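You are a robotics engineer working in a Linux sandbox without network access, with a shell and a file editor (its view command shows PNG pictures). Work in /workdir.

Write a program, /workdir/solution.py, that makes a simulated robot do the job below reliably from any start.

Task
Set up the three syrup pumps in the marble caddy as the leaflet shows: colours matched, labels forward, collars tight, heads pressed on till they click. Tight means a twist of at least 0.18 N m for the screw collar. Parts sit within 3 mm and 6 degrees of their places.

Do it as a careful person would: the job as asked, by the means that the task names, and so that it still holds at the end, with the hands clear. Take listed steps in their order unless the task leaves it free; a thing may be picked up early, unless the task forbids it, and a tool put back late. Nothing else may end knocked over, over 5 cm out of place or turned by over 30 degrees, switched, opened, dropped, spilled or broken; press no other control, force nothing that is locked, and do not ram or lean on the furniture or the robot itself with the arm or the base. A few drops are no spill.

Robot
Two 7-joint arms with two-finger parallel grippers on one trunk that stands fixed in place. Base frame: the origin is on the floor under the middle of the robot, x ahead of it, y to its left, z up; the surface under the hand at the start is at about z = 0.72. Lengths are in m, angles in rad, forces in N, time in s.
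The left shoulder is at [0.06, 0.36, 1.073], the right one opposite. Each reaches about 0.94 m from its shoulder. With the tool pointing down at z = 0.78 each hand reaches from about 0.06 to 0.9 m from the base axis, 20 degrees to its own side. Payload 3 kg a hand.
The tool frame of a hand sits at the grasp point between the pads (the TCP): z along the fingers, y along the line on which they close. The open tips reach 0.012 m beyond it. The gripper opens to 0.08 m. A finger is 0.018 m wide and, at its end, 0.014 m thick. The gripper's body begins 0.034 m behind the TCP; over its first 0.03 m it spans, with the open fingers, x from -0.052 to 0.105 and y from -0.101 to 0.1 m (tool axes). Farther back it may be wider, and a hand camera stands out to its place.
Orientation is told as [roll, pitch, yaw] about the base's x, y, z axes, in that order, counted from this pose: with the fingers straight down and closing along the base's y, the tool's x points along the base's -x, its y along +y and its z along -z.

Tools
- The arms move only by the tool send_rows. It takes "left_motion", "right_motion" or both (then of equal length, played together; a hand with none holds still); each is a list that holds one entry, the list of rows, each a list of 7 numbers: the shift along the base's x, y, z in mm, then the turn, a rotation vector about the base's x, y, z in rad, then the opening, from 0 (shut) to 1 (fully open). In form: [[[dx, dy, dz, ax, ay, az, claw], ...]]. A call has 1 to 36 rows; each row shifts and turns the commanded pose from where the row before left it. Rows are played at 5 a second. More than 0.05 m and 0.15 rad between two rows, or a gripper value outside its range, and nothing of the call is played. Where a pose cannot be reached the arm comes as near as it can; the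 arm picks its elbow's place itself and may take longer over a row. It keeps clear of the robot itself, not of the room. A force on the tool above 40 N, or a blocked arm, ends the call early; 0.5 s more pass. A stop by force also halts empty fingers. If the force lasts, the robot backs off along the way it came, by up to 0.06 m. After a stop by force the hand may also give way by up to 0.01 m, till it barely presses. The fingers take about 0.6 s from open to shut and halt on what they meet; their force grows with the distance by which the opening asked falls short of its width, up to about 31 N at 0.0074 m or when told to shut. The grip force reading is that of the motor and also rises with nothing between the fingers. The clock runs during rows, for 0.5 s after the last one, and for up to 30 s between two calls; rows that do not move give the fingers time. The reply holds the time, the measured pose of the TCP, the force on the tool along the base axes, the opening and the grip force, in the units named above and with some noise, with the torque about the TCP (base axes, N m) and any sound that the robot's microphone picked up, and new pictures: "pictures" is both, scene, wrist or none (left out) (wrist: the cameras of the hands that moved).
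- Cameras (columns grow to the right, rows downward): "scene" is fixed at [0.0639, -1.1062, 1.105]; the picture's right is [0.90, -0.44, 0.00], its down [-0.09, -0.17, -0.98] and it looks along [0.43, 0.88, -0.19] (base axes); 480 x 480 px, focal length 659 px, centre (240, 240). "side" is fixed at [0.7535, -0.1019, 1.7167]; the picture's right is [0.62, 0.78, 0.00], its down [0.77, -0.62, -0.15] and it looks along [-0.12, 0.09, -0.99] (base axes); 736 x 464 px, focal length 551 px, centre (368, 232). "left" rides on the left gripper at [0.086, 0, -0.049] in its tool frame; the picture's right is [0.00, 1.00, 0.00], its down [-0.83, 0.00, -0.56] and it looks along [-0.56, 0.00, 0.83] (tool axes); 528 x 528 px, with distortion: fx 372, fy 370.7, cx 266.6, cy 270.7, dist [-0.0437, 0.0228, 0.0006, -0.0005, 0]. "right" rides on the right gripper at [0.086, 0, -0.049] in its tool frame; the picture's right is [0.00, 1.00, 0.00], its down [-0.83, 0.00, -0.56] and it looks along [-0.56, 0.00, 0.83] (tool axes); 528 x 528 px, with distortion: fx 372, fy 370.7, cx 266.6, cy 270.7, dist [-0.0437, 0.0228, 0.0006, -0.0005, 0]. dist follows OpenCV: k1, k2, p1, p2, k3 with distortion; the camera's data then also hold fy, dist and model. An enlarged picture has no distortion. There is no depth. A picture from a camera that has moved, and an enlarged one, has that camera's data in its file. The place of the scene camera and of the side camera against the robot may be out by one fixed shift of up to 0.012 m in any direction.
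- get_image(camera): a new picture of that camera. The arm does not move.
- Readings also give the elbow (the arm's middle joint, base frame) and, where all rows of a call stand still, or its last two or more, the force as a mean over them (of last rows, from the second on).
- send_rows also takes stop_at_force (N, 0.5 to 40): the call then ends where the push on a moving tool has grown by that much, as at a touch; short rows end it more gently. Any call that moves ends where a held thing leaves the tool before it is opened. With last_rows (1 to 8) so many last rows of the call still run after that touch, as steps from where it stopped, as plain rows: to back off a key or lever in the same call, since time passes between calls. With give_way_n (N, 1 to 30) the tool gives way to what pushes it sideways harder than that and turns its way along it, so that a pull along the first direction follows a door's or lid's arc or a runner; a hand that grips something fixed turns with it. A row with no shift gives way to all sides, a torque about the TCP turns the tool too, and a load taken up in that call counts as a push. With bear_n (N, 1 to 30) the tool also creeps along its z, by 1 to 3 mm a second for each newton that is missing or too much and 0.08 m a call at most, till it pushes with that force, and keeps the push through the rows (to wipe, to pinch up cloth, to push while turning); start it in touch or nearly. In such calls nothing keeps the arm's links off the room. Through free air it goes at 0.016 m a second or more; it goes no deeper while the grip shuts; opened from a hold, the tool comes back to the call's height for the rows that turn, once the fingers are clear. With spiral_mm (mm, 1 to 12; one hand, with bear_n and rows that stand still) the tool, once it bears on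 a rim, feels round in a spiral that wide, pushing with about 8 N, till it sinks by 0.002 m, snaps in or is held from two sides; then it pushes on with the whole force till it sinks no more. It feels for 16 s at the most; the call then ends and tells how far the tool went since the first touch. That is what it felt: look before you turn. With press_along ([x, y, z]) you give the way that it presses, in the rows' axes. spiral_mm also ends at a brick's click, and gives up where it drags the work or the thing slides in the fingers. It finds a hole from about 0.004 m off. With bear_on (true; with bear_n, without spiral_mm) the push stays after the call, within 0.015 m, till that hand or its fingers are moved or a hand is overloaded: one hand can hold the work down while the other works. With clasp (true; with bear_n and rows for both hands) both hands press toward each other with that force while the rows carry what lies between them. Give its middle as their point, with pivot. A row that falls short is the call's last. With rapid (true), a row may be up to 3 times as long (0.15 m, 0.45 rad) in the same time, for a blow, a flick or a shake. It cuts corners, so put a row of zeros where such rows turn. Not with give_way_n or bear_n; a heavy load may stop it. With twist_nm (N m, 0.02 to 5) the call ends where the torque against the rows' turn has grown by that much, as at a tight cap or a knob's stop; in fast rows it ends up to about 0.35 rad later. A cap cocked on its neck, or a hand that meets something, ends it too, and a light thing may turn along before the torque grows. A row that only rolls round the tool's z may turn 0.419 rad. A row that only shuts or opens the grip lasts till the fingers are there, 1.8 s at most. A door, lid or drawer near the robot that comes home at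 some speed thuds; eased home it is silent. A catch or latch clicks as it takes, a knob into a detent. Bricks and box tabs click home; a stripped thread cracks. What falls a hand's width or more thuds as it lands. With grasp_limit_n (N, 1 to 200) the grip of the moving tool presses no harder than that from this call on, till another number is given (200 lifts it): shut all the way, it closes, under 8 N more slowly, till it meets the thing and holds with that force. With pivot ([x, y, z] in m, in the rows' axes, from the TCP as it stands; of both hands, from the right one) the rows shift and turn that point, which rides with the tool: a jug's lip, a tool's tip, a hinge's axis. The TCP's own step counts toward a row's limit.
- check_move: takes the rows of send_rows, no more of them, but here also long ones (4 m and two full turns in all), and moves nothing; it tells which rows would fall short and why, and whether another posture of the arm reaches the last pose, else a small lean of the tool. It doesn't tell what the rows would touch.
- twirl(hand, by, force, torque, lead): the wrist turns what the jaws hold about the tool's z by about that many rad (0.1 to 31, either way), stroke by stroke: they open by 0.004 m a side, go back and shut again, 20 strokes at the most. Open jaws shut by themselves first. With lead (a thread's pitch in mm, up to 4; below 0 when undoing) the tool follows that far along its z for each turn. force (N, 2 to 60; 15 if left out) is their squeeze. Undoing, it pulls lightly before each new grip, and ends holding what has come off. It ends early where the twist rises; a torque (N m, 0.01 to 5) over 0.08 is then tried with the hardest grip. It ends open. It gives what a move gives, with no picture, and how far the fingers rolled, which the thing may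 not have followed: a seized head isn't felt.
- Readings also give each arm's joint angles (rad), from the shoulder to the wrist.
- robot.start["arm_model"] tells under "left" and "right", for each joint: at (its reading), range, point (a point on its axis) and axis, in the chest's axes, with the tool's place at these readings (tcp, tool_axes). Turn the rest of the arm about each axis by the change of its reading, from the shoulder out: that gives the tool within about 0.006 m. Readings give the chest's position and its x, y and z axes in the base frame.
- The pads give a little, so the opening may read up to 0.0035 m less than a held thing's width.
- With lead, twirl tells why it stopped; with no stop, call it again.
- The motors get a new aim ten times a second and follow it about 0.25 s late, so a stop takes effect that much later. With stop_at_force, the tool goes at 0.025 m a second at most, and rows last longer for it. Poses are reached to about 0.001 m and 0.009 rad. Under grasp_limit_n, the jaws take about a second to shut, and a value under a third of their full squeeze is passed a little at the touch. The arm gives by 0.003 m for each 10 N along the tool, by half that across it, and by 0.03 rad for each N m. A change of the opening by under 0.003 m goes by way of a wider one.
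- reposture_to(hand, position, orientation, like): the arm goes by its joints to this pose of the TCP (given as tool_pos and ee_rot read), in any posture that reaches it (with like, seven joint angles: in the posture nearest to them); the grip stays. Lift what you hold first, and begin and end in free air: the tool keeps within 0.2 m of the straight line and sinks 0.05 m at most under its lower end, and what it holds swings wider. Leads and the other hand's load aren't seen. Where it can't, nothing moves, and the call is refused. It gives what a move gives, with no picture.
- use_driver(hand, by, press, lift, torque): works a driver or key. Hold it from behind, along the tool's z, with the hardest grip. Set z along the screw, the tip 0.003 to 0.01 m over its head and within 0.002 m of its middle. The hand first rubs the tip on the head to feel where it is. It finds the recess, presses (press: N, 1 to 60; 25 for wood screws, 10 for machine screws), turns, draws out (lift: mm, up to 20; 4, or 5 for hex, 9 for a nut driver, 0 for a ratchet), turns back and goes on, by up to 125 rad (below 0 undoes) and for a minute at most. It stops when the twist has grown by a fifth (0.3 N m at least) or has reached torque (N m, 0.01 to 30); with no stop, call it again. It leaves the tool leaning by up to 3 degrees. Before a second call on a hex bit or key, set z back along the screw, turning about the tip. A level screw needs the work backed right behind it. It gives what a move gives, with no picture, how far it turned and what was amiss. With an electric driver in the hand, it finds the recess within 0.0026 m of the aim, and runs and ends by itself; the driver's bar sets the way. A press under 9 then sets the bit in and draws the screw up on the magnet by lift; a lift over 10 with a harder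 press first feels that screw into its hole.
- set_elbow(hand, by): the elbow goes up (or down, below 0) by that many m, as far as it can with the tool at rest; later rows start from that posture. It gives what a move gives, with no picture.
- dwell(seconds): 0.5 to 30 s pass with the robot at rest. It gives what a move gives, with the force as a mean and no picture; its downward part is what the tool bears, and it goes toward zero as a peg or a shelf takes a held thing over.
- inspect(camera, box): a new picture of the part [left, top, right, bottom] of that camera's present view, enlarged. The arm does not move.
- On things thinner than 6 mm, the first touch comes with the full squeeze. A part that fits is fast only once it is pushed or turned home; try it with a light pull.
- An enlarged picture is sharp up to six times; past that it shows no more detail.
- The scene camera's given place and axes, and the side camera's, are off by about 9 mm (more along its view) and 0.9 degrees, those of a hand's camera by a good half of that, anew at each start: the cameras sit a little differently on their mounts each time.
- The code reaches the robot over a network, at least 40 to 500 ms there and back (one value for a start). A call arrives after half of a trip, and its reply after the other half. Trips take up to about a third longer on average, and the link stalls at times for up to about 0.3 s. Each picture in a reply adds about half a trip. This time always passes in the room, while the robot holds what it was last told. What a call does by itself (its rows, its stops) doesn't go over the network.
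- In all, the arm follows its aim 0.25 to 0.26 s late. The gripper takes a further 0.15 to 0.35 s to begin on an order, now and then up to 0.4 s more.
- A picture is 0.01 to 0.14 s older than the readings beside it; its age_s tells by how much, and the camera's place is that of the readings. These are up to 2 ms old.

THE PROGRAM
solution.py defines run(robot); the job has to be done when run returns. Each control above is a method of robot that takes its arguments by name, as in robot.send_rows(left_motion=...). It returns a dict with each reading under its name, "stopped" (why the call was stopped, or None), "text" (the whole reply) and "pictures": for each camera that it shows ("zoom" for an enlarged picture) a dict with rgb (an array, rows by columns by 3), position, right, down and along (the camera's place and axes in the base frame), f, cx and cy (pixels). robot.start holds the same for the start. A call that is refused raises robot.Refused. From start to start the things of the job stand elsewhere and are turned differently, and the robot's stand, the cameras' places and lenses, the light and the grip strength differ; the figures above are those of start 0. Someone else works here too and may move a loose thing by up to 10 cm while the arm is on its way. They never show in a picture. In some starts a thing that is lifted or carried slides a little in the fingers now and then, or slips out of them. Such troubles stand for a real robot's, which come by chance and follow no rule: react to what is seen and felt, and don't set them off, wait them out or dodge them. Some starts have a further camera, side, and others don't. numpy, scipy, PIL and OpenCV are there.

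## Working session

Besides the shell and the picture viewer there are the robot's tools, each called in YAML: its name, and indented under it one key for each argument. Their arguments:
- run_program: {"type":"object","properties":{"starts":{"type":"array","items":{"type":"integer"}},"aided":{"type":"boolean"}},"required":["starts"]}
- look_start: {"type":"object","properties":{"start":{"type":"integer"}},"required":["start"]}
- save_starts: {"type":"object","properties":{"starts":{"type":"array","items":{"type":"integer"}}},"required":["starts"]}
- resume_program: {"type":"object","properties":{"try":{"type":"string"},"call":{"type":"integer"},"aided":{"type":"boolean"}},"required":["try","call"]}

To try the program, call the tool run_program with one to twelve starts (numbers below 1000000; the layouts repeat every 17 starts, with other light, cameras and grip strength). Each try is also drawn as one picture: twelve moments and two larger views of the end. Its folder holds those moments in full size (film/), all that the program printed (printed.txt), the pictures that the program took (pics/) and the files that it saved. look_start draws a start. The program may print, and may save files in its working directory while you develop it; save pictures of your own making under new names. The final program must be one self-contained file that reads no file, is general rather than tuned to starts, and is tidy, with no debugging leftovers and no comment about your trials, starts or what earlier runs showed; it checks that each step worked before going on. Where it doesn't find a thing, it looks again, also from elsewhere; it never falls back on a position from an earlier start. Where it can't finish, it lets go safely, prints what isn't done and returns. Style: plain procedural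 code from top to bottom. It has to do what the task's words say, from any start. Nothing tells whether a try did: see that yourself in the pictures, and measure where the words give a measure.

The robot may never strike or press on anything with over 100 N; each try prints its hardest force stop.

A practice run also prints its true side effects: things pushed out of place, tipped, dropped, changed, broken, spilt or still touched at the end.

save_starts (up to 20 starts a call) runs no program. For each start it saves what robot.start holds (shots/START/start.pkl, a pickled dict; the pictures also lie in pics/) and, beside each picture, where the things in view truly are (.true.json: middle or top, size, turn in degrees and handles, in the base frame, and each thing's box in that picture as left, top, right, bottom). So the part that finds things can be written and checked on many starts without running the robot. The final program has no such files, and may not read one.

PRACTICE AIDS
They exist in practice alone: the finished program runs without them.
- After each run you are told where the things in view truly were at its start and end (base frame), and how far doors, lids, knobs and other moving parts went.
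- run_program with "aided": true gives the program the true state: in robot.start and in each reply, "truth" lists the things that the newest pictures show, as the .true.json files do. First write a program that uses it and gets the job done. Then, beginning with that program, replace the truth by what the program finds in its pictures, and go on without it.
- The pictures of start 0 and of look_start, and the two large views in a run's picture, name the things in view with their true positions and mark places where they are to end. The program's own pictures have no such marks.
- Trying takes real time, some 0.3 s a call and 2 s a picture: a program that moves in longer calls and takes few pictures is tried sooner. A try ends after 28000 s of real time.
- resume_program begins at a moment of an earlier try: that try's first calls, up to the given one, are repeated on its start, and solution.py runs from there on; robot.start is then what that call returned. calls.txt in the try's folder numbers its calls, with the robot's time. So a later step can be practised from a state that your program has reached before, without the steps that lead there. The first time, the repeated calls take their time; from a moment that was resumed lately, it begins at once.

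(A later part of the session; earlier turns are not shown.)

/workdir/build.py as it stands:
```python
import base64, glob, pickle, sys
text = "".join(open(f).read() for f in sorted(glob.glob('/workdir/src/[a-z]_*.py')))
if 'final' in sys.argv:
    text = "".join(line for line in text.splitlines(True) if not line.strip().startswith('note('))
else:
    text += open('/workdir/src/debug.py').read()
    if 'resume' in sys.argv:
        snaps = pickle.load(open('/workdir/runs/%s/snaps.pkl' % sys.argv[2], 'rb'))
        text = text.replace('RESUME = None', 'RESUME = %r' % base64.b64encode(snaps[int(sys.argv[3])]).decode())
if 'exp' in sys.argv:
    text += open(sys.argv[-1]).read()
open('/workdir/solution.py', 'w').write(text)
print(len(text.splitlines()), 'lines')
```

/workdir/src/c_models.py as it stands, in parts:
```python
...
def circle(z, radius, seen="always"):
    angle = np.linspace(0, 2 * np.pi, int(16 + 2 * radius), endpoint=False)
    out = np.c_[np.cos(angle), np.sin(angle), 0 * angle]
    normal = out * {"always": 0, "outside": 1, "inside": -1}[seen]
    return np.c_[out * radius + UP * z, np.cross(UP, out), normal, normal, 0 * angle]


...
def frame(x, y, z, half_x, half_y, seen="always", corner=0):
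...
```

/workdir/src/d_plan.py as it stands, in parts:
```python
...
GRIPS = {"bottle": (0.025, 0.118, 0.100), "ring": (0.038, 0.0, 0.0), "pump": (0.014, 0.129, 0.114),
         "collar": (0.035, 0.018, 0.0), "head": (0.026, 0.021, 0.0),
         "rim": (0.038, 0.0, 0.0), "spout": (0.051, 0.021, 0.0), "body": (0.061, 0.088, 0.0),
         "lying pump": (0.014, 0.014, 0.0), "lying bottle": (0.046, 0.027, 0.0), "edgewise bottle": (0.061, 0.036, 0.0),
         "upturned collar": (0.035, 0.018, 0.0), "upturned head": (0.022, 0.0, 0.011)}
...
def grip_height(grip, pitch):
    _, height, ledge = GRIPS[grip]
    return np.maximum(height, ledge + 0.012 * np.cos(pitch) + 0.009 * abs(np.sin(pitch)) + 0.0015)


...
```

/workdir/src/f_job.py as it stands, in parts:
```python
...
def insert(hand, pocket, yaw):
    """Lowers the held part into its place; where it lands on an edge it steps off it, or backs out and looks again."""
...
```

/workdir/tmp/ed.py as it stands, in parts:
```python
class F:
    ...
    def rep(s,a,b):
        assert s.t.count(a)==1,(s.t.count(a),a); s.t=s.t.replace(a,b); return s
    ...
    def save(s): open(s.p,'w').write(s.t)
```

```bash
cd /workdir; for s in 0 8 16 15; do echo == $s; awk '/stock table/{f=1} f' runs/038_start$s/out.txt | grep -v "^   [at]" | cut -c1-420; done
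```

```text
== 0
 146   48 stock table 0.7199 [0, 1, 2] 
 196   53   travel right [ 0.697 -0.318  0.823] [0.    0.    0.698] miss [ 0.195 -2.219  0.137] [0.002 0.    0.007] [-0.236, 0.646, 0.314, 1.859, -0.297, 0.684, -0.456]
 196   53   confirm a loose collar 1.36 1.36 [ 0.697 -0.318  0.72 ] shift [-0.165 -0.064  0.   ] 0.0 #0
 200   54   confirm a loose collar 1.40 1.30 [ 0.696 -0.318  0.72 ] shift [-0.125 -0.082  0.   ] 0.0 #1
 205   57   down [-0.015  0.127  0.737] [-0.1, 0.7, 0.2]
 207   58   shut 0.0338 31.1
 218   62   travel right [ 0.45 -0.25  1.1 ] [0. 0. 0.] miss [ 0.6    0.    -0.363] [-0.005 -0.002 -0.002] [-0.246, -0.515, 0.466, 2.456, 0.237, 1.162, 0.073]
 219   63   hold 0.0 1.05 1.05 0.0338 #2
 234   68   facing [((array([ 0.449, -0.001,  1.1  ]), array([ 1.569, -0.782,  0.005])), [0.241, -0.112, 0.183, 2.513, 1.901, 1.307, -1.655], [0.1009, -0.3344, 1.3944]), ((array([0.45 , 0.067, 1.099]), array([-1.571,  0.787, -0.   ])), [-0.098, -0.183, 0.339, 2.59, 1.789, 1.461, -0.065], [0.078, 0.3341, 1.3978])] #3
 241   71   shut 0.0343 30.7
 243   73   both [((array([ 0.449, -0.001,  1.1  ]), array([ 1.569, -0.782,  0.005])), [0.6, 0.2, -0.1]), ((array([0.449, 0.017, 1.1  ]), array([-1.567,  0.778,  0.002])), [-1.1, 0.3, 0.2])] None #4
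 258   77   apart [((array([ 0.36 , -0.553,  1.121]), array([0.002, 0.   , 0.002])), [-0.648, -0.637, 0.065, 2.539, 0.042, 1.239, -0.611]), ((array([0.449, 0.25 , 1.1  ]), array([0.002, 0.   , 0.003])), [-0.356, -0.55, 0.56, 2.454, 0.302, 1.183, 0.021])]
 258   77 TROUBLE 'upturned collar' Traceback (most recent call last):
  File "solution.py", line 1715, in attempt
    step()
    ~~~~^^
  File "solution.py", line 1873, in do_job
    if guarded(flip_part, thing, h):
       ~~~~~~~^^^^^^^^^^^^^^^^^^^^^
  File "solution.py", line 1858, in guarded
    return step(*a)
  File "solution.py", line 1824, in flip_part
    hand_over(HANDS[h], spot, YAWS[costs.argmin()])
    ~~~~~~~~~^^^^^^^^^^^^^^^^^^^^^^^^^^^^^^^^^^^^^^
  File "solution.py", line 1469, in hand_over
    set_down(taker, spot, yaw)
    ~~~~~~~~^^^^^^^^^^^^^^^^^^
  File "solution.py", line 1426, in set_down
    travel(hand, *holding(hand, foot + UP * 0.02, yaw))
    ~~~~~~^^^^^^^^^^^^^^^^^^^^^^^^^^^^^^^^^^^^^^^^^^^^^
  File "solution.py", line 1037, in travel
    reply = fly(hand, position, angles) and move(hand, position, angles, stop_at_force=5, **options)
            ~~~^^^^^^^^^^^^^^^^^^^^^^^^
  File "solution.py", line 1024, in fly
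    if go_over(hand, position, angles) and (S["held"] or not wound_up(hand, 1.2)):
       ~~~~~~~^^^^^^^^^^^^^^^^^^^^^^^^
  File "solution.py", line 1012, in go_over
    z = clear_height(hand, position, angles)
  File "solution.py", line 978, in clear_height
    load = np.vstack(solids(S["held"])) - UP * SLIDE / 2 - start if S["held"] else np.zeros((1, 3))
                     ~~~~~~^^^^^^^^^^^
  File "solution.py", line 432, in solids
    for top, low in SOLIDS[thing["kind"]]]
                    ~~~~~~^^^^^^^^^^^^^^^
KeyError: 'upturned collar'

 260   78   scene 0.0343 (array([0.449, 0.25 , 1.1  ]), array([0.002, 0.   , 0.003])) #5
 261   79 TROUBLE 'upturned collar' Traceback (most recent call last):
  File "solution.py", line 1715, in attempt
    step()
    ~~~~^^
  File "solution.py", line 1794, in put_back
    plain_recover()
    ~~~~~~~~~~~~~^^
  File "solution.py", line 1693, in put_back
    travel(hand, point + UP * (LIFT.get(S["hold"]["grip"], 0.02) + SLIDE), angles)
    ~~~~~~^^^^^^^^^^^^^^^^^^^^^^^^^^^^^^^^^^^^^^^^^^^^^^^^^^^^^^^^^^^^^^^^^^^^^^^^
  File "solution.py", line 1037, in travel
    reply = fly(hand, position, angles) and move(hand, position, angles, stop_at_force=5, **options)
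            ~~~^^^^^^^^^^^^^^^^^^^^^^^^
  File "solution.py", line 1024, in fly
    if go_over(hand, position, angles) and (S["held"] or not wound_up(hand, 1.2)):
       ~~~~~~~^^^^^^^^^^^^^^^^^^^^^^^^
  File "solution.py", line 1012, in go_over
    z = clear_height(hand, position, angles)
  File "solution.py", line 978, in clear_height
    load = np.vstack(solids(S["held"])) - UP * SLIDE / 2 - start if S["held"] else np.zeros((1, 3))
                     ~~~~~~^^^^^^^^^^^
  File "solution.py", line 432, in solids
    for top, low in SOLIDS[thing["kind"]]]
                    ~~~~~~^^^^^^^^^^^^^^^
KeyError: 'upturned collar'

 262   80 TROUBLE 'upturned collar' Traceback (most recent call last):
  File "solution.py", line 1715, in attempt
    step()
    ~~~~^^
  File "solution.py", line 1700, in put_aside
    set_down(S["hand"], free_spots(S["held"], S["held"]["kind"])[0][0], tool(S["hand"])[1][2])
                        ~~~~~~~~~~^^^^^^^^^^^^^^^^^^^^^^^^^^^^^^
  File "solution.py", line 860, in free_spots
    radius = np.linalg.norm((np.vstack(solids(thing)) - thing["p"])[:, :2], axis=1).max()
                                       ~~~~~~^^^^^^^
  File "solution.py", line 432, in solids
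    for top, low in SOLIDS[thing["kind"]]]
                    ~~~~~~^^^^^^^^^^^^^^^
KeyError: 'upturned collar'

 264   81     reply: None thud, thud
 266   82     reply: None thud
 266   82 TROUBLE 'upturned collar' Traceback (most recent call last):
  File "solution.py", line 1715, in attempt
    step()
    ~~~~^^
  File "solution.py", line 1049, in park
    if not go_over(hand, position, np.zeros(3)):
           ~~~~~~~^^^^^^^^^^^^^^^^^^^^^^^^^^^^^
  File "solution.py", line 1012, in go_over
    z = clear_height(hand, position, angles)
  File "solution.py", line 980, in clear_height
    top = np.maximum(widened(height_map(others()), 0.02), S["table"] + 0.017) + 0.018
                             ~~~~~~~~~~^^^^^^^^^^
  File "solution.py", line 650, in height_map
    for points in solids(thing):
                  ~~~~~~^^^^^^^
  File "solution.py", line 432, in solids
    for top, low in SOLIDS[thing["kind"]]]
                    ~~~~~~^^^^^^^^^^^^^^^
KeyError: 'upturned collar'

 266   82 END real 291 s cpu 40 0 done
== 8
 176   54 stock table 0.7188 [0, 1, 2] 
 182   56   straighten [0.686, 0.017, 0.192, 1.974, -0.003, 1.15, -0.892] None
 188   58   travel left [ 0.437 -0.093  0.825] [ 0.     0.    -1.766] miss [-0.164  0.316 -0.732] [-0.002  0.002  0.005] [0.707, 0.51, 0.166, 2.066, -0.148, 0.578, -0.784]
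 188   58   confirm a loose head 1.23 1.23 [ 0.437 -0.094  0.719] shift [ 0.167 -0.911  0.   ] -0.2 #0
 192   59   confirm a loose head 1.27 1.21 [ 0.437 -0.095  0.719] shift [-0.426 -0.415  0.   ] 0.3 #1
 198   65   down [ 0.395 -0.059 -0.832] [-0.6, 0.6, -0.2]
 200   66   shut 0.0249 31.8
 212   70   travel left [0.45  0.25  1.099] [0. 0. 0.] miss [-0.3   -0.2   -0.632] [ 0.002 -0.003 -0.002] [0.286, -0.459, -0.009, 2.468, -0.007, 1.131, 0.279]
 213   71   hold -1.0 1.06 1.06 0.0249 #2
 226   75   facing [((array([ 0.451, -0.046,  1.099]), array([ 1.576, -0.787,  0.   ])), [0.134, -0.15, 0.168, 2.566, 1.815, 1.395, -1.651], [0.09, -0.3409, 1.3981]), ((array([ 0.451, -0.   ,  1.099]), array([-1.578,  0.787, -0.002])), [0.646, -0.105, -0.213, 2.51, 1.894, 1.272, -0.105], [0.106, 0.348, 1.3964])] #3
 241   79   apart [((array([ 0.36 , -0.549,  1.12 ]), array([-0.002,  0.002,  0.   ])), [-0.656, -0.644, 0.08, 2.548, 0.049, 1.237, -0.607]), ((array([0.451, 0.25 , 1.099]), array([ 0.005, -0.003, -0.   ])), [0.264, -0.456, 0.012, 2.463, 0.0, 1.134, 0.274])]
 241   79 TROUBLE stopped in row 3 (right hand): the force on the tool changed by as much as was asked; the commanded pose now lies on the row's line, as far along as the tool got
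 242   80   scene 0.0249 (array([0.451, 0.249, 1.099]), array([ 0.004, -0.003, -0.   ])) #4
 254   83   travel left [ 0.437 -0.095  0.784] [ 0.     0.    -1.766] miss [-0.105 -0.359 -0.932] [-0.003  0.    -0.002] [0.693, 0.609, 0.176, 2.039, -0.201, 0.513, -0.752]
 282   95   travel right [ 0.6   -0.344  0.822] [ 0.     0.    -1.484] miss [ 0.488 -0.371  0.068] [ 0.     0.    -0.005] [-0.469, 0.461, 0.468, 2.234, -0.41, 0.527, 1.803]
 282   95   confirm a loose collar 1.33 1.33 [ 0.6   -0.345  0.719] shift [-0.292 -0.61   0.   ] 0.0 #5
 286   96   confirm a loose collar 1.32 1.16 [ 0.6   -0.345  0.719] shift [ 0.004 -0.008  0.   ] 0.0 #6
 292  101   down [-0.024 -0.153 -0.232] [0.1, 0.9, -0.3]
 294  102   shut 0.0337 31.1
 305  106   travel right [ 0.45  -0.25   1.099] [0. 0. 0.] miss [-0.1   -0.2   -0.132] [ 0.001  0.004 -0.004] [-0.143, -0.494, 0.374, 2.459, 0.192, 1.155, 0.115]
 306  107   hold -0.5 1.14 1.14 0.0337 #7
 318  110   facing [((array([0.45 , 0.   , 1.099]), array([ 1.572, -0.786, -0.007])), [0.349, -0.11, 0.082, 2.517, 1.909, 1.29, -1.667], [0.1039, -0.3376, 1.3963]), ((array([0.45 , 0.066, 1.099]), array([-1.565,  0.789,  0.007])), [0.386, -0.176, -0.126, 2.588, 1.754, 1.377, -0.073], [0.0876, 0.3605, 1.3995])] #8
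 323  112   shut 0.034 31.6
 324  114   both [((array([0.45 , 0.   , 1.099]), array([ 1.572, -0.786, -0.009])), [0.8, -1.0, 0.8]), ((array([0.45 , 0.018, 1.099]), array([-1.576,  0.787, -0.002])), [-0.7, 0.4, -0.2])] None #9
 338  118   apart [((array([ 0.36 , -0.551,  1.12 ]), array([-0.002,  0.   ,  0.002])), [-0.557, -0.639, -0.007, 2.546, -0.005, 1.234, -0.562]), ((array([0.449, 0.25 , 1.1  ]), array([ 0.002,  0.   , -0.004])), [0.119, -0.466, 0.141, 2.463, 0.068, 1.14, 0.215])]
 338  118 TROUBLE 'upturned collar' Traceback (most recent call last):
  File "solution.py", line 1715, in attempt
    step()
    ~~~~^^
  File "solution.py", line 1873, in do_job
    if guarded(flip_part, thing, h):
       ~~~~~~~^^^^^^^^^^^^^^^^^^^^^
  File "solution.py", line 1858, in guarded
    return step(*a)
  File "solution.py", line 1824, in flip_part
    hand_over(HANDS[h], spot, YAWS[costs.argmin()])
    ~~~~~~~~~^^^^^^^^^^^^^^^^^^^^^^^^^^^^^^^^^^^^^^
  File "solution.py", line 1469, in hand_over
    set_down(taker, spot, yaw)
    ~~~~~~~~^^^^^^^^^^^^^^^^^^
  File "solution.py", line 1426, in set_down
    travel(hand, *holding(hand, foot + UP * 0.02, yaw))
    ~~~~~~^^^^^^^^^^^^^^^^^^^^^^^^^^^^^^^^^^^^^^^^^^^^^
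  File "solution.py", line 1037, in travel
    reply = fly(hand, position, angles) and move(hand, position, angles, stop_at_force=5, **options)
            ~~~^^^^^^^^^^^^^^^^^^^^^^^^
  File "solution.py", line 1024, in fly
    if go_over(hand, position, angles) and (S["held"] or not wound_up(hand, 1.2)):
       ~~~~~~~^^^^^^^^^^^^^^^^^^^^^^^^
  File "solution.py", line 1012, in go_over
    z = clear_height(hand, position, angles)
  File "solution.py", line 978, in clear_height
    load = np.vstack(solids(S["held"])) - UP * SLIDE / 2 - start if S["held"] else np.zeros((1, 3))
                     ~~~~~~^^^^^^^^^^^
  File "solution.py", line 432, in solids
    for top, low in SOLIDS[thing["kind"]]]
                    ~~~~~~^^^^^^^^^^^^^^^
KeyError: 'upturned collar'

 339  119   scene 0.034 (array([0.449, 0.25 , 1.1  ]), array([ 0.002,  0.   , -0.004])) #10
 340  120 TROUBLE 'upturned collar' Traceback (most recent call last):
  File "solution.py", line 1715, in attempt
    step()
    ~~~~^^
  File "solution.py", line 1794, in put_back
    plain_recover()
    ~~~~~~~~~~~~~^^
  File "solution.py", line 1693, in put_back
    travel(hand, point + UP * (LIFT.get(S["hold"]["grip"], 0.02) + SLIDE), angles)
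    ~~~~~~^^^^^^^^^^^^^^^^^^^^^^^^^^^^^^^^^^^^^^^^^^^^^^^^^^^^^^^^^^^^^^^^^^^^^^^^
  File "solution.py", line 1037, in travel
    reply = fly(hand, position, angles) and move(hand, position, angles, stop_at_force=5, **options)
            ~~~^^^^^^^^^^^^^^^^^^^^^^^^
  File "solution.py", line 1024, in fly
    if go_over(hand, position, angles) and (S["held"] or not wound_up(hand, 1.2)):
       ~~~~~~~^^^^^^^^^^^^^^^^^^^^^^^^
  File "solution.py", line 1012, in go_over
    z = clear_height(hand, position, angles)
  File "solution.py", line 978, in clear_height
    load = np.vstack(solids(S["held"])) - UP * SLIDE / 2 - start if S["held"] else np.zeros((1, 3))
                     ~~~~~~^^^^^^^^^^^
  File "solution.py", line 432, in solids
    for top, low in SOLIDS[thing["kind"]]]
                    ~~~~~~^^^^^^^^^^^^^^^
KeyError: 'upturned collar'

 341  121 TROUBLE 'upturned collar' Traceback (most recent call last):
  File "solution.py", line 1715, in attempt
    step()
    ~~~~^^
  File "solution.py", line 1700, in put_aside
    set_down(S["hand"], free_spots(S["held"], S["held"]["kind"])[0][0], tool(S["hand"])[1][2])
                        ~~~~~~~~~~^^^^^^^^^^^^^^^^^^^^^^^^^^^^^^
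  File "solution.py", line 860, in free_spots
    radius = np.linalg.norm((np.vstack(solids(thing)) - thing["p"])[:, :2], axis=1).max()
                                       ~~~~~~^^^^^^^
  File "solution.py", line 432, in solids
    for top, low in SOLIDS[thing["kind"]]]
                    ~~~~~~^^^^^^^^^^^^^^^
KeyError: 'upturned collar'

 343  122     reply: None thud
 344  123     reply: None thud
 344  123 TROUBLE 'upturned collar' Traceback (most recent call last):
  File "solution.py", line 1715, in attempt
    step()
    ~~~~^^
  File "solution.py", line 1049, in park
    if not go_over(hand, position, np.zeros(3)):
           ~~~~~~~^^^^^^^^^^^^^^^^^^^^^^^^^^^^^
  File "solution.py", line 1012, in go_over
    z = clear_height(hand, position, angles)
  File "solution.py", line 980, in clear_height
    top = np.maximum(widened(height_map(others()), 0.02), S["table"] + 0.017) + 0.018
                             ~~~~~~~~~~^^^^^^^^^^
  File "solution.py", line 650, in height_map
    for points in solids(thing):
                  ~~~~~~^^^^^^^
  File "solution.py", line 432, in solids
    for top, low in SOLIDS[thing["kind"]]]
                    ~~~~~~^^^^^^^^^^^^^^^
KeyError: 'upturned collar'

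 344  123 END real 384 s cpu 39 0 done
== 16
 126   48 stock table 0.7197 [0, 1, 2] 
 173   53   travel right [ 0.432 -0.295  0.826] [ 0.     0.    -0.637] miss [ 0.498  0.182 -1.145] [ 0.002  0.002 -0.   ] [-0.757, 0.145, 0.84, 2.777, -0.38, 0.288, 1.079]
 173   53   confirm a loose head 1.18 1.18 [ 0.432 -0.295  0.72 ] shift [-0.066  0.307  0.   ] -2.7 #0
 177   54   confirm a loose head 1.26 1.19 [ 0.432 -0.295  0.72 ] shift [0.242 0.029 0.   ] -0.1 #1
 182   58   down [0.022 0.246 0.855] [-0.1, 0.3, 0.5]
 183   59   shut 0.0245 39.0
 192   63   travel right [ 0.45 -0.25  1.1 ] [0. 0. 0.] miss [ 0.4   -0.4    0.355] [ 0.002  0.005 -0.002] [-0.415, -0.562, 0.606, 2.445, 0.335, 1.199, -0.01]
 193   64   hold 0.0 0.87 0.87 0.0245 #2
 206   68   facing [((array([ 0.45, -0.  ,  1.1 ]), array([ 1.571, -0.785,  0.   ])), [0.026, -0.119, 0.394, 2.515, 1.916, 1.326, -1.655], [0.0973, -0.3317, 1.3956]), ((array([0.45 , 0.048, 1.1  ]), array([-1.571,  0.787, -0.   ])), [-0.124, -0.175, 0.417, 2.573, 1.833, 1.431, -0.065], [0.0815, 0.3297, 1.396])] #3
 220   72   apart [((array([ 0.45 , -0.251,  1.1  ]), array([-0.002,  0.   , -0.004])), [-0.37, -0.553, 0.569, 2.452, 0.309, 1.187, 0.012]), ((array([0.36 , 0.551, 1.121]), array([0.   , 0.002, 0.002])), [-0.616, -0.639, 0.044, 2.543, 0.026, 1.237, -0.59])]
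 220   72 TROUBLE stopped in row 3 (left hand): the force on the tool changed by as much as was asked; the commanded pose now lies on the row's line, as far along as the tool got
 221   73   scene 0.0244 (array([ 0.45 , -0.251,  1.1  ]), array([-0.002,  0.   , -0.004])) #4
 229   76   travel right [ 0.432 -0.295  0.785] [ 0.     0.    -0.637] miss [-0.578  0.546  0.355] [0.    0.    0.003] [-0.445, 0.288, 0.464, 2.724, -0.681, 0.204, 1.307]
 257   88   travel left [ 0.545 -0.152  0.823] [ 0.     0.    -2.356] miss [2.455 1.177 0.855] [ 0.    -0.002  0.002] [0.389, 0.883, 0.524, 1.515, -0.52, 0.883, -1.265]
 257   88   confirm a loose collar 1.39 1.39 [ 0.546 -0.152  0.72 ] shift [0.586 0.398 0.   ] 0.0 #5
 261   89   confirm a loose collar 1.39 1.23 [ 0.546 -0.152  0.72 ] shift [-0.234  0.085  0.   ] 0.0 #6
 268   95   down [ 0.203 -0.206  0.155] [0.2, -0.7, 0.8]
 270   96   shut 0.034 39.2
 284  100   travel left [0.45 0.25 1.1 ] [0. 0. 0.] miss [ 0.1   -0.3   -0.245] [-0.002  0.003  0.003] [-0.148, -0.494, 0.379, 2.456, 0.195, 1.159, 0.113]
 284  101   hold 0.0 1.19 1.19 0.034 #7
 298  106   facing [((array([ 0.451, -0.068,  1.1  ]), array([ 1.573, -0.792,  0.002])), [0.264, -0.168, -0.012, 2.581, 1.756, 1.408, -1.653], [0.088, -0.3531, 1.4006]), ((array([ 0.45 , -0.   ,  1.099]), array([-1.569,  0.787,  0.003])), [0.204, -0.112, 0.222, 2.513, 1.909, 1.306, -0.087], [0.1009, 0.3319, 1.3964])] #8
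 303  108   shut 0.0337 38.7
 304  110   both [((array([ 0.45 , -0.018,  1.099]), array([ 1.576, -0.784, -0.007])), [1.1, -0.5, 0.5]), ((array([ 0.45, -0.  ,  1.1 ]), array([-1.571,  0.787,  0.002])), [-1.7, -0.7, 1.2])] None #9
 318  114   apart [((array([ 0.451, -0.249,  1.1  ]), array([ 0.005,  0.004, -0.003])), [-0.094, -0.48, 0.332, 2.452, 0.171, 1.155, 0.136]), ((array([0.361, 0.548, 1.119]), array([ 0.002, -0.002, -0.   ])), [-0.407, -0.648, -0.127, 2.552, -0.084, 1.232, -0.482])]
 318  114 TROUBLE 'upturned collar' Traceback (most recent call last):
  File "solution.py", line 1715, in attempt
    step()
    ~~~~^^
  File "solution.py", line 1873, in do_job
    if guarded(flip_part, thing, h):
       ~~~~~~~^^^^^^^^^^^^^^^^^^^^^
  File "solution.py", line 1858, in guarded
    return step(*a)
  File "solution.py", line 1824, in flip_part
    hand_over(HANDS[h], spot, YAWS[costs.argmin()])
    ~~~~~~~~~^^^^^^^^^^^^^^^^^^^^^^^^^^^^^^^^^^^^^^
  File "solution.py", line 1469, in hand_over
    set_down(taker, spot, yaw)
    ~~~~~~~~^^^^^^^^^^^^^^^^^^
  File "solution.py", line 1426, in set_down
    travel(hand, *holding(hand, foot + UP * 0.02, yaw))
    ~~~~~~^^^^^^^^^^^^^^^^^^^^^^^^^^^^^^^^^^^^^^^^^^^^^
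  File "solution.py", line 1037, in travel
    reply = fly(hand, position, angles) and move(hand, position, angles, stop_at_force=5, **options)
            ~~~^^^^^^^^^^^^^^^^^^^^^^^^
  File "solution.py", line 1024, in fly
    if go_over(hand, position, angles) and (S["held"] or not wound_up(hand, 1.2)):
       ~~~~~~~^^^^^^^^^^^^^^^^^^^^^^^^
  File "solution.py", line 1012, in go_over
    z = clear_height(hand, position, angles)
  File "solution.py", line 978, in clear_height
    load = np.vstack(solids(S["held"])) - UP * SLIDE / 2 - start if S["held"] else np.zeros((1, 3))
                     ~~~~~~^^^^^^^^^^^
  File "solution.py", line 432, in solids
    for top, low in SOLIDS[thing["kind"]]]
                    ~~~~~~^^^^^^^^^^^^^^^
KeyError: 'upturned collar'

 319  115   scene 0.0337 (array([ 0.451, -0.249,  1.1  ]), array([ 0.005,  0.004, -0.003])) #10
 320  116 TROUBLE 'upturned collar' Traceback (most recent call last):
  File "solution.py", line 1715, in attempt
    step()
    ~~~~^^
  File "solution.py", line 1794, in put_back
    plain_recover()
    ~~~~~~~~~~~~~^^
  File "solution.py", line 1693, in put_back
    travel(hand, point + UP * (LIFT.get(S["hold"]["grip"], 0.02) + SLIDE), angles)
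    ~~~~~~^^^^^^^^^^^^^^^^^^^^^^^^^^^^^^^^^^^^^^^^^^^^^^^^^^^^^^^^^^^^^^^^^^^^^^^^
  File "solution.py", line 1037, in travel
    reply = fly(hand, position, angles) and move(hand, position, angles, stop_at_force=5, **options)
            ~~~^^^^^^^^^^^^^^^^^^^^^^^^
  File "solution.py", line 1024, in fly
    if go_over(hand, position, angles) and (S["held"] or not wound_up(hand, 1.2)):
       ~~~~~~~^^^^^^^^^^^^^^^^^^^^^^^^
  File "solution.py", line 1012, in go_over
    z = clear_height(hand, position, angles)
  File "solution.py", line 978, in clear_height
    load = np.vstack(solids(S["held"])) - UP * SLIDE / 2 - start if S["held"] else np.zeros((1, 3))
                     ~~~~~~^^^^^^^^^^^
  File "solution.py", line 432, in solids
    for top, low in SOLIDS[thing["kind"]]]
                    ~~~~~~^^^^^^^^^^^^^^^
KeyError: 'upturned collar'

 321  117 TROUBLE 'upturned collar' Traceback (most recent call last):
  File "solution.py", line 1715, in attempt
    step()
    ~~~~^^
  File "solution.py", line 1700, in put_aside
    set_down(S["hand"], free_spots(S["held"], S["held"]["kind"])[0][0], tool(S["hand"])[1][2])
                        ~~~~~~~~~~^^^^^^^^^^^^^^^^^^^^^^^^^^^^^^
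  File "solution.py", line 860, in free_spots
    radius = np.linalg.norm((np.vstack(solids(thing)) - thing["p"])[:, :2], axis=1).max()
                                       ~~~~~~^^^^^^^
  File "solution.py", line 432, in solids
    for top, low in SOLIDS[thing["kind"]]]
                    ~~~~~~^^^^^^^^^^^^^^^
KeyError: 'upturned collar'

 323  118     reply: None thud
 324  119 TROUBLE 'upturned collar' Traceback (most recent call last):
  File "solution.py", line 1715, in attempt
    step()
    ~~~~^^
  File "solution.py", line 1049, in park
    if not go_over(hand, position, np.zeros(3)):
           ~~~~~~~^^^^^^^^^^^^^^^^^^^^^^^^^^^^^
  File "solution.py", line 1012, in go_over
    z = clear_height(hand, position, angles)
  File "solution.py", line 980, in clear_height
    top = np.maximum(widened(height_map(others()), 0.02), S["table"] + 0.017) + 0.018
                             ~~~~~~~~~~^^^^^^^^^^
  File "solution.py", line 650, in height_map
    for points in solids(thing):
                  ~~~~~~^^^^^^^
  File "solution.py", line 432, in solids
    for top, low in SOLIDS[thing["kind"]]]
                    ~~~~~~^^^^^^^^^^^^^^^
KeyError: 'upturned collar'

 324  119 END real 366 s cpu 39 0 done
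== 15
 223   68 stock table 0.7198 [0, 1, 2] 
 242   72   travel left [ 0.502 -0.16   0.826] [ 0.     0.    -1.349] miss [-0.956  0.282 -0.756] [ 0.002  0.003 -0.004] [0.478, 0.787, 0.452, 1.648, -0.445, 0.812, -0.225]
 242   72   confirm a loose head 1.12 1.12 [ 0.502 -0.16   0.72 ] shift [0.191 0.354 0.   ] -1.2 #0
 246   73   confirm a loose head 1.19 1.14 [ 0.502 -0.16   0.72 ] shift [-0.126 -0.197  0.   ] -0.0 #1
 251   78   down [-0.222 -0.275 -0.156] [0.1, -0.8, -0.3]
 252   79   shut 0.0248 26.7
 258   81     reply: stopped in row 15 (left hand): the held thing left the tool; the commanded pose is now the measured one thud
 258   81 TROUBLE stopped in row 15 (left hand): the held thing left the tool; the commanded pose is now the measured one
 259   82   scene 0.0 (array([ 0.503, -0.16 ,  1.101]), array([-0.007, -0.005, -1.351])) #2
 280   89   travel right [ 0.765 -0.211  0.823] [0.    0.    0.873] miss [ 1.179  0.506 -0.256] [ 0.    -0.002  0.001] [0.494, 0.887, -0.368, 1.438, 0.37, 0.883, -0.86]
 280   89   confirm a loose collar 1.41 1.41 [ 0.765 -0.211  0.72 ] shift [-0.108  0.26   0.   ] 0.0 #3
 284   90   confirm a loose collar 1.42 1.28 [ 0.765 -0.211  0.72 ] shift [0.235 0.006 0.   ] 0.0 #4
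 289   94   down [-0.248  0.341  0.544] [-0.8, 0.0, -0.1]
 291   95   shut 0.0341 27.1
 301   99   travel right [ 0.45 -0.25  1.1 ] [0. 0. 0.] miss [ 0.6   -0.4   -0.756] [-0.002 -0.003  0.   ] [0.696, -0.494, -0.379, 2.459, -0.195, 1.152, 0.44]
 302  100   hold -0.5 1.06 1.06 0.0341 #5
 315  104   facing [((array([0.45 , 0.001, 1.101]), array([ 1.573, -0.787, -0.002])), [2.096, -1.478, -1.407, 2.611, 0.562, -0.002, -1.161], [0.2855, -0.5917, 1.1131]), ((array([0.45 , 0.067, 1.101]), array([-1.567,  0.785, -0.007])), [0.171, -0.175, 0.075, 2.583, 1.756, 1.421, -0.066], [0.0865, 0.3499, 1.3986])] #6
 321  107   shut 0.0342 27.3
 322  109   both [((array([0.45 , 0.001, 1.101]), array([ 1.574, -0.787, -0.002])), [0.4, 0.5, -0.3]), ((array([0.449, 0.018, 1.1  ]), array([-1.577,  0.783, -0.007])), [0.2, -0.6, -0.5])] None #7
 336  113   apart [((array([ 0.362, -0.549,  1.119]), array([-0.002, -0.002,  0.   ])), [0.113, -0.759, -0.552, 2.531, -0.386, 1.309, -0.202]), ((array([0.452, 0.251, 1.101]), array([-0.002,  0.004,  0.003])), [-0.089, -0.48, 0.321, 2.452, 0.164, 1.157, 0.136])]
 336  113 TROUBLE 'upturned collar' Traceback (most recent call last):
  File "solution.py", line 1715, in attempt
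    step()
    ~~~~^^
  File "solution.py", line 1873, in do_job
    if guarded(flip_part, thing, h):
       ~~~~~~~^^^^^^^^^^^^^^^^^^^^^
  File "solution.py", line 1858, in guarded
    return step(*a)
  File "solution.py", line 1824, in flip_part
    hand_over(HANDS[h], spot, YAWS[costs.argmin()])
    ~~~~~~~~~^^^^^^^^^^^^^^^^^^^^^^^^^^^^^^^^^^^^^^
  File "solution.py", line 1469, in hand_over
    set_down(taker, spot, yaw)
    ~~~~~~~~^^^^^^^^^^^^^^^^^^
  File "solution.py", line 1426, in set_down
    travel(hand, *holding(hand, foot + UP * 0.02, yaw))
    ~~~~~~^^^^^^^^^^^^^^^^^^^^^^^^^^^^^^^^^^^^^^^^^^^^^
  File "solution.py", line 1037, in travel
    reply = fly(hand, position, angles) and move(hand, position, angles, stop_at_force=5, **options)
            ~~~^^^^^^^^^^^^^^^^^^^^^^^^
  File "solution.py", line 1024, in fly
    if go_over(hand, position, angles) and (S["held"] or not wound_up(hand, 1.2)):
       ~~~~~~~^^^^^^^^^^^^^^^^^^^^^^^^
  File "solution.py", line 1012, in go_over
    z = clear_height(hand, position, angles)
  File "solution.py", line 978, in clear_height
    load = np.vstack(solids(S["held"])) - UP * SLIDE / 2 - start if S["held"] else np.zeros((1, 3))
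                     ~~~~~~^^^^^^^^^^^
  File "solution.py", line 432, in solids
    for top, low in SOLIDS[thing["kind"]]]
                    ~~~~~~^^^^^^^^^^^^^^^
KeyError: 'upturned collar'

 337  114   scene 0.034 (array([0.452, 0.251, 1.101]), array([-0.002,  0.004,  0.003])) #8
 338  115 TROUBLE 'upturned collar' Traceback (most recent call last):
  File "solution.py", line 1715, in attempt
    step()
    ~~~~^^
  File "solution.py", line 1794, in put_back
    plain_recover()
    ~~~~~~~~~~~~~^^
  File "solution.py", line 1693, in put_back
    travel(hand, point + UP * (LIFT.get(S["hold"]["grip"], 0.02) + SLIDE), angles)
    ~~~~~~^^^^^^^^^^^^^^^^^^^^^^^^^^^^^^^^^^^^^^^^^^^^^^^^^^^^^^^^^^^^^^^^^^^^^^^^
  File "solution.py", line 1037, in travel
    reply = fly(hand, position, angles) and move(hand, position, angles, stop_at_force=5, **options)
            ~~~^^^^^^^^^^^^^^^^^^^^^^^^
  File "solution.py", line 1024, in fly
    if go_over(hand, position, angles) and (S["held"] or not wound_up(hand, 1.2)):
       ~~~~~~~^^^^^^^^^^^^^^^^^^^^^^^^
  File "solution.py", line 1012, in go_over
    z = clear_height(hand, position, angles)
  File "solution.py", line 978, in clear_height
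    load = np.vstack(solids(S["held"])) - UP * SLIDE / 2 - start if S["held"] else np.zeros((1, 3))
                     ~~~~~~^^^^^^^^^^^
  File "solution.py", line 432, in solids
    for top, low in SOLIDS[thing["kind"]]]
                    ~~~~~~^^^^^^^^^^^^^^^
KeyError: 'upturned collar'

 339  116 TROUBLE 'upturned collar' Traceback (most recent call last):
  File "solution.py", line 1715, in attempt
    step()
    ~~~~^^
  File "solution.py", line 1700, in put_aside
    set_down(S["hand"], free_spots(S["held"], S["held"]["kind"])[0][0], tool(S["hand"])[1][2])
                        ~~~~~~~~~~^^^^^^^^^^^^^^^^^^^^^^^^^^^^^^
  File "solution.py", line 860, in free_spots
    radius = np.linalg.norm((np.vstack(solids(thing)) - thing["p"])[:, :2], axis=1).max()
                                       ~~~~~~^^^^^^^
  File "solution.py", line 432, in solids
    for top, low in SOLIDS[thing["kind"]]]
                    ~~~~~~^^^^^^^^^^^^^^^
KeyError: 'upturned collar'

 340  117     reply: None thud
 341  118 TROUBLE 'upturned collar' Traceback (most recent call last):
  File "solution.py", line 1715, in attempt
    step()
    ~~~~^^
  File "solution.py", line 1049, in park
    if not go_over(hand, position, np.zeros(3)):
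           ~~~~~~~^^^^^^^^^^^^^^^^^^^^^^^^^^^^^
  File "solution.py", line 1012, in go_over
    z = clear_height(hand, position, angles)
  File "solution.py", line 980, in clear_height
    top = np.maximum(widened(height_map(others()), 0.02), S["table"] + 0.017) + 0.018
                             ~~~~~~~~~~^^^^^^^^^^
  File "solution.py", line 650, in height_map
    for points in solids(thing):
                  ~~~~~~^^^^^^^
  File "solution.py", line 432, in solids
    for top, low in SOLIDS[thing["kind"]]]
                    ~~~~~~^^^^^^^^^^^^^^^
KeyError: 'upturned collar'

 341  118 END real 355 s cpu 40 0 done
```

```bash
cd /workdir; cat > tmp/e8.py <<'EOF'
import sys; sys.path.insert(0,'/workdir/tmp')
from ed import F
F('c_').rep('''(frame(0, 26, 43, 12.7, 14), 0)],
''','''(frame(0, 26, 43, 12.7, 14), 0)],
    "upturned collar": [(circle(19, 17.5), 0)],
    "upturned head": [(circle(24, 13), 0), (frame(-24, 0, 11, 15, 3), 0)],
''').save()
F('f_').rep('''        width, height, _ = GRIPS[upright["kind"]]
        point = upright["p"] + upright["R"][:, 2] * height
''','''        width = GRIPS[upright["kind"]][0]
        point = upright["p"] + upright["R"][:, 2] * grip_height(upright["kind"], 0)
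''').save()
F('e_').rep('''"edgewise bottle": 0.77}''','''"edgewise bottle": 0.77,
         "upturned collar": 0.8, "upturned head": 0.8}''').save()
EOF
python tmp/e8.py; python build.py exp tmp/x8.py; cat > tmp/log.sh <<'EOF'
# usage: log.sh run pattern width
for d in /workdir/runs/$1*; do echo "== $(basename $d)"; grep -E "^ *[0-9]+ +[0-9]+ " $d/out.txt | grep -E "$2" | cut -c1-${3:-170}; done
EOF
grep -n "TROUBLE" src/f_job.py
```

```text
1884 lines
415:        note("TROUBLE", trouble, "" if isinstance(trouble, Trouble) else traceback.format_exc())
```

run_program:
  starts: [0,8,16,14]
  aided: true

```text
start 0: the program ran to its end; ended at 663 s after 228 calls; force stops 0; side effects: none; picture: runs/039_start0/film.png
truly, at the start (base frame, m): marble syrup caddy middle [0.655, -0.055, 0.737], turned -90.0 degrees; square chocolate bottle middle [0.67, 0.138, 0.784], turned 92.0 degrees; brown neck ring middle [0.467, -0.108, 0.724], turned -105.0 degrees; syrup pump middle [0.58, 0.203, 0.801], turned -90.0 degrees; square caramel bottle middle [0.754, 0.022, 0.784], turned 0.0 degrees; orange neck ring middle [0.54, -0.068, 0.724], turned -141.0 degrees; syrup pump middle [0.645, 0.203, 0.801], turned -90.0 degrees; square vanilla bottle middle [0.503, 0.114, 0.784], turned 60.0 degrees; yellow neck ring middle [0.775, -0.147, 0.724], turned 0.0 degrees; syrup pump middle [0.71, 0.203, 0.801], turned -90.0 degrees; screw collar middle [0.697, -0.318, 0.729], turned -134.0 degrees; pump head middle [0.591, -0.331, 0.732], turned 15.0 degrees; screw collar middle [0.561, -0.241, 0.729], turned -19.0 degrees; pump head middle [0.459, -0.273, 0.732], turned 94.0 degrees; screw collar middle [0.522, 0.002, 0.729], turned -136.0 degrees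; pump head middle [0.673, -0.231, 0.732], turned 18.0 degrees
truly, at the end (base frame, m): marble syrup caddy middle [0.655, -0.055, 0.737], turned -90.0 degrees; square chocolate bottle middle [0.67, 0.138, 0.784], turned 92.0 degrees; brown neck ring middle [0.467, -0.109, 0.724], turned -104.0 degrees; syrup pump middle [0.58, 0.203, 0.801], turned -90.0 degrees; square caramel bottle middle [0.754, 0.022, 0.784], turned 0.0 degrees; orange neck ring middle [0.54, -0.068, 0.724], turned -141.0 degrees; syrup pump middle [0.645, 0.203, 0.801], turned -90.0 degrees; square vanilla bottle middle [0.503, 0.114, 0.784], turned 60.0 degrees; yellow neck ring middle [0.775, -0.147, 0.724], turned 0.0 degrees; syrup pump middle [0.71, 0.203, 0.801], turned -90.0 degrees; screw collar middle [0.409, -0.189, 0.729], turned -16.0 degrees; pump head middle [0.376, -0.534, 0.732], turned -48.0 degrees; screw collar middle [0.456, 0.08, 0.729], turned 127.0 degrees; pump head middle [0.414, 0.217, 0.729], turned 115.0 degrees; screw collar middle [0.459, -0.034, 0.738], turned -127.0 degrees; pump head middle [0.398, -0.12, 0.729], turned -68.0 degrees
not done: the bottle in pocket 1
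not done: the bottle in pocket 2
not done: the bottle in pocket 3
not done: the ring in pocket 1
not done: the ring in pocket 2
not done: the ring in pocket 3
not done: the pump in pocket 1
not done: the pump in pocket 2
not done: the pump in pocket 3
not done: the collar in pocket 1
not done: the collar in pocket 2
not done: the collar in pocket 3
not done: the head in pocket 1
not done: the head in pocket 2
not done: the head in pocket 3

start 8: the program ran to its end; ended at 647 s after 250 calls; force stops 0; side effects: none; picture: runs/039_start8/film.png
truly, at the start (base frame, m): marble syrup caddy middle [0.629, -0.034, 0.737], turned -94.0 degrees; square chocolate bottle middle [0.764, 0.027, 0.784], turned -132.0 degrees; brown neck ring middle [0.52, -0.012, 0.724], turned -66.0 degrees; syrup pump middle [0.497, 0.197, 0.801], turned -91.0 degrees; square caramel bottle middle [0.395, -0.016, 0.784], turned -69.0 degrees; orange neck ring middle [0.63, -0.259, 0.724], turned -22.0 degrees; syrup pump middle [0.562, 0.197, 0.801], turned -91.0 degrees; square vanilla bottle middle [0.408, 0.122, 0.784], turned 117.0 degrees; yellow neck ring middle [0.75, -0.146, 0.724], turned -160.0 degrees; syrup pump middle [0.627, 0.196, 0.801], turned -91.0 degrees; screw collar middle [0.522, -0.197, 0.729], turned 86.0 degrees; pump head middle [0.448, -0.304, 0.732], turned 60.0 degrees; screw collar middle [0.599, -0.344, 0.729], turned 105.0 degrees; pump head middle [0.751, -0.284, 0.732], turned 165.0 degrees; screw collar middle [0.715, -0.353, 0.729], turned 12.0 degrees; pump head middle [0.434, -0.106, 0.732], turned -11.0 degrees
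truly, at the end (base frame, m): marble syrup caddy middle [0.629, -0.034, 0.737], turned -94.0 degrees; square chocolate bottle middle [0.764, 0.027, 0.784], turned -132.0 degrees; brown neck ring middle [0.52, -0.012, 0.724], turned -66.0 degrees; syrup pump middle [0.497, 0.197, 0.801], turned -91.0 degrees; square caramel bottle middle [0.395, -0.016, 0.784], turned -69.0 degrees; orange neck ring middle [0.635, -0.261, 0.724], turned -21.0 degrees; syrup pump middle [0.562, 0.197, 0.801], turned -91.0 degrees; square vanilla bottle middle [0.408, 0.122, 0.784], turned 117.0 degrees; yellow neck ring middle [0.75, -0.146, 0.724], turned -160.0 degrees; syrup pump middle [0.627, 0.196, 0.801], turned -91.0 degrees; screw collar middle [0.394, -0.293, 0.729], turned 134.0 degrees; pump head middle [0.413, -0.21, 0.732], turned 78.0 degrees; screw collar middle [0.536, -0.212, 0.729], turned -90.0 degrees; pump head middle [0.613, -0.225, 0.732], turned 23.0 degrees; screw collar middle [0.476, -0.057, 0.729], turned -1.0 degrees; pump head middle [0.482, -0.342, 0.729], turned -19.0 degrees
not done: the bottle in pocket 1
not done: the bottle in pocket 2
not done: the bottle in pocket 3
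not done: the ring in pocket 1
not done: the ring in pocket 2
not done: the ring in pocket 3
not done: the pump in pocket 1
not done: the pump in pocket 2
not done: the pump in pocket 3
not done: the collar in pocket 1
not done: the collar in pocket 2
not done: the collar in pocket 3
not done: the head in pocket 1
not done: the head in pocket 2
not done: the head in pocket 3

start 16: the program ran to its end; ended at 656 s after 239 calls; force stops 0; side effects: syrups vanilla collar on the floor; picture: runs/039_start16/film.png
truly, at the start (base frame, m): marble syrup caddy middle [0.635, -0.078, 0.737], turned -87.0 degrees; square chocolate bottle middle [0.461, -0.165, 0.784], turned 10.0 degrees; brown neck ring middle [0.745, -0.171, 0.724], turned 16.0 degrees; syrup pump middle [0.643, 0.198, 0.801], turned -88.0 degrees; square caramel bottle middle [0.491, 0.114, 0.784], turned 92.0 degrees; orange neck ring middle [0.533, -0.264, 0.724], turned -63.0 degrees; syrup pump middle [0.707, 0.2, 0.801], turned -88.0 degrees; square vanilla bottle middle [0.436, 0.003, 0.784], turned 122.0 degrees; yellow neck ring middle [0.375, 0.088, 0.724], turned 147.0 degrees; syrup pump middle [0.772, 0.203, 0.801], turned -88.0 degrees; screw collar middle [0.596, -0.288, 0.729], turned -91.0 degrees; pump head middle [0.736, -0.253, 0.732], turned -52.0 degrees; screw collar middle [0.545, -0.152, 0.729], turned -78.0 degrees; pump head middle [0.422, -0.286, 0.732], turned -131.0 degrees; screw collar middle [0.769, -0.005, 0.729], turned 68.0 degrees; pump head middle [0.554, -0.353, 0.732], turned 80.0 degrees
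truly, at the end (base frame, m): marble syrup caddy middle [0.635, -0.078, 0.737], turned -87.0 degrees; square chocolate bottle middle [0.461, -0.165, 0.784], turned 10.0 degrees; brown neck ring middle [0.745, -0.171, 0.724], turned 16.0 degrees; syrup pump middle [0.643, 0.198, 0.801], turned -88.0 degrees; square caramel bottle middle [0.491, 0.114, 0.784], turned 92.0 degrees; orange neck ring middle [0.533, -0.264, 0.724], turned -63.0 degrees; syrup pump middle [0.707, 0.2, 0.801], turned -88.0 degrees; square vanilla bottle middle [0.436, 0.003, 0.784], turned 122.0 degrees; yellow neck ring middle [0.375, 0.088, 0.724], turned 147.0 degrees; syrup pump middle [0.772, 0.203, 0.801], turned -88.0 degrees; screw collar middle [0.647, -0.167, 0.748], turned 92.0 degrees; pump head middle [0.333, -0.488, 0.729], turned 86.0 degrees; screw collar middle [0.374, 0.169, 0.729], turned -42.0 degrees; pump head middle [0.376, -0.283, 0.732], turned -176.0 degrees; screw collar middle [0.784, -0.226, 0.018], turned -97.0 degrees; pump head middle [0.376, -0.48, 0.729], turned 132.0 degrees
not done: the bottle in pocket 1
not done: the bottle in pocket 2
not done: the bottle in pocket 3
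not done: the ring in pocket 1
not done: the ring in pocket 2
not done: the ring in pocket 3
not done: the pump in pocket 1
not done: the pump in pocket 2
not done: the pump in pocket 3
not done: the collar in pocket 1
not done: the collar in pocket 2
not done: the collar in pocket 3
not done: the head in pocket 1
not done: the head in pocket 2
not done: the head in pocket 3

start 14: the program ran to its end; ended at 584 s after 207 calls; force stops 0; side effects: syrups chocolate head on the floor; picture: runs/039_start14/film.png
truly, at the start (base frame, m): marble syrup caddy middle [0.655, -0.055, 0.737], turned -90.0 degrees; square chocolate bottle middle [0.558, 0.049, 0.784], turned 16.0 degrees; brown neck ring middle [0.386, -0.329, 0.724], turned -154.0 degrees; syrup pump middle [0.604, 0.173, 0.801], turned -89.0 degrees; square caramel bottle middle [0.757, -0.052, 0.784], turned 28.0 degrees; orange neck ring middle [0.418, 0.055, 0.724], turned -79.0 degrees; syrup pump middle [0.669, 0.174, 0.801], turned -89.0 degrees; square vanilla bottle middle [0.766, 0.044, 0.784], turned -67.0 degrees; yellow neck ring middle [0.468, 0.133, 0.724], turned 132.0 degrees; syrup pump middle [0.734, 0.175, 0.801], turned -89.0 degrees; screw collar middle [0.551, -0.252, 0.729], turned -73.0 degrees; pump head middle [0.597, -0.328, 0.732], turned 165.0 degrees; screw collar middle [0.774, -0.149, 0.729], turned 91.0 degrees; pump head middle [0.487, -0.175, 0.732], turned -167.0 degrees; screw collar middle [0.576, -0.056, 0.729], turned 47.0 degrees; pump head middle [0.692, -0.336, 0.732], turned -52.0 degrees
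truly, at the end (base frame, m): marble syrup caddy middle [0.655, -0.055, 0.737], turned -90.0 degrees; square chocolate bottle middle [0.558, 0.049, 0.784], turned 16.0 degrees; brown neck ring middle [0.384, -0.329, 0.724], turned -155.0 degrees; syrup pump middle [0.604, 0.173, 0.801], turned -89.0 degrees; square caramel bottle middle [0.757, -0.052, 0.784], turned 28.0 degrees; orange neck ring middle [0.418, 0.055, 0.724], turned -79.0 degrees; syrup pump middle [0.669, 0.174, 0.801], turned -89.0 degrees; square vanilla bottle middle [0.766, 0.044, 0.784], turned -67.0 degrees; yellow neck ring middle [0.468, 0.133, 0.724], turned 132.0 degrees; syrup pump middle [0.734, 0.175, 0.801], turned -89.0 degrees; screw collar middle [0.546, -0.27, 0.729], turned -143.0 degrees; pump head middle [0.118, 0.636, 0.009], turned 134.0 degrees; screw collar middle [0.382, -0.216, 0.729], turned 137.0 degrees; pump head middle [0.391, -0.331, 0.747], turned 135.0 degrees; screw collar middle [0.576, -0.056, 0.729], turned 47.0 degrees; pump head middle [0.406, -0.044, 0.732], turned -117.0 degrees
not done: the bottle in pocket 1
not done: the bottle in pocket 2
not done: the bottle in pocket 3
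not done: the ring in pocket 1
not done: the ring in pocket 2
not done: the ring in pocket 3
not done: the pump in pocket 1
not done: the pump in pocket 2
not done: the pump in pocket 3
not done: the collar in pocket 1
not done: the collar in pocket 2
not done: the collar in pocket 3
not done: the head in pocket 1
not done: the head in pocket 2
not done: the head in pocket 3
```

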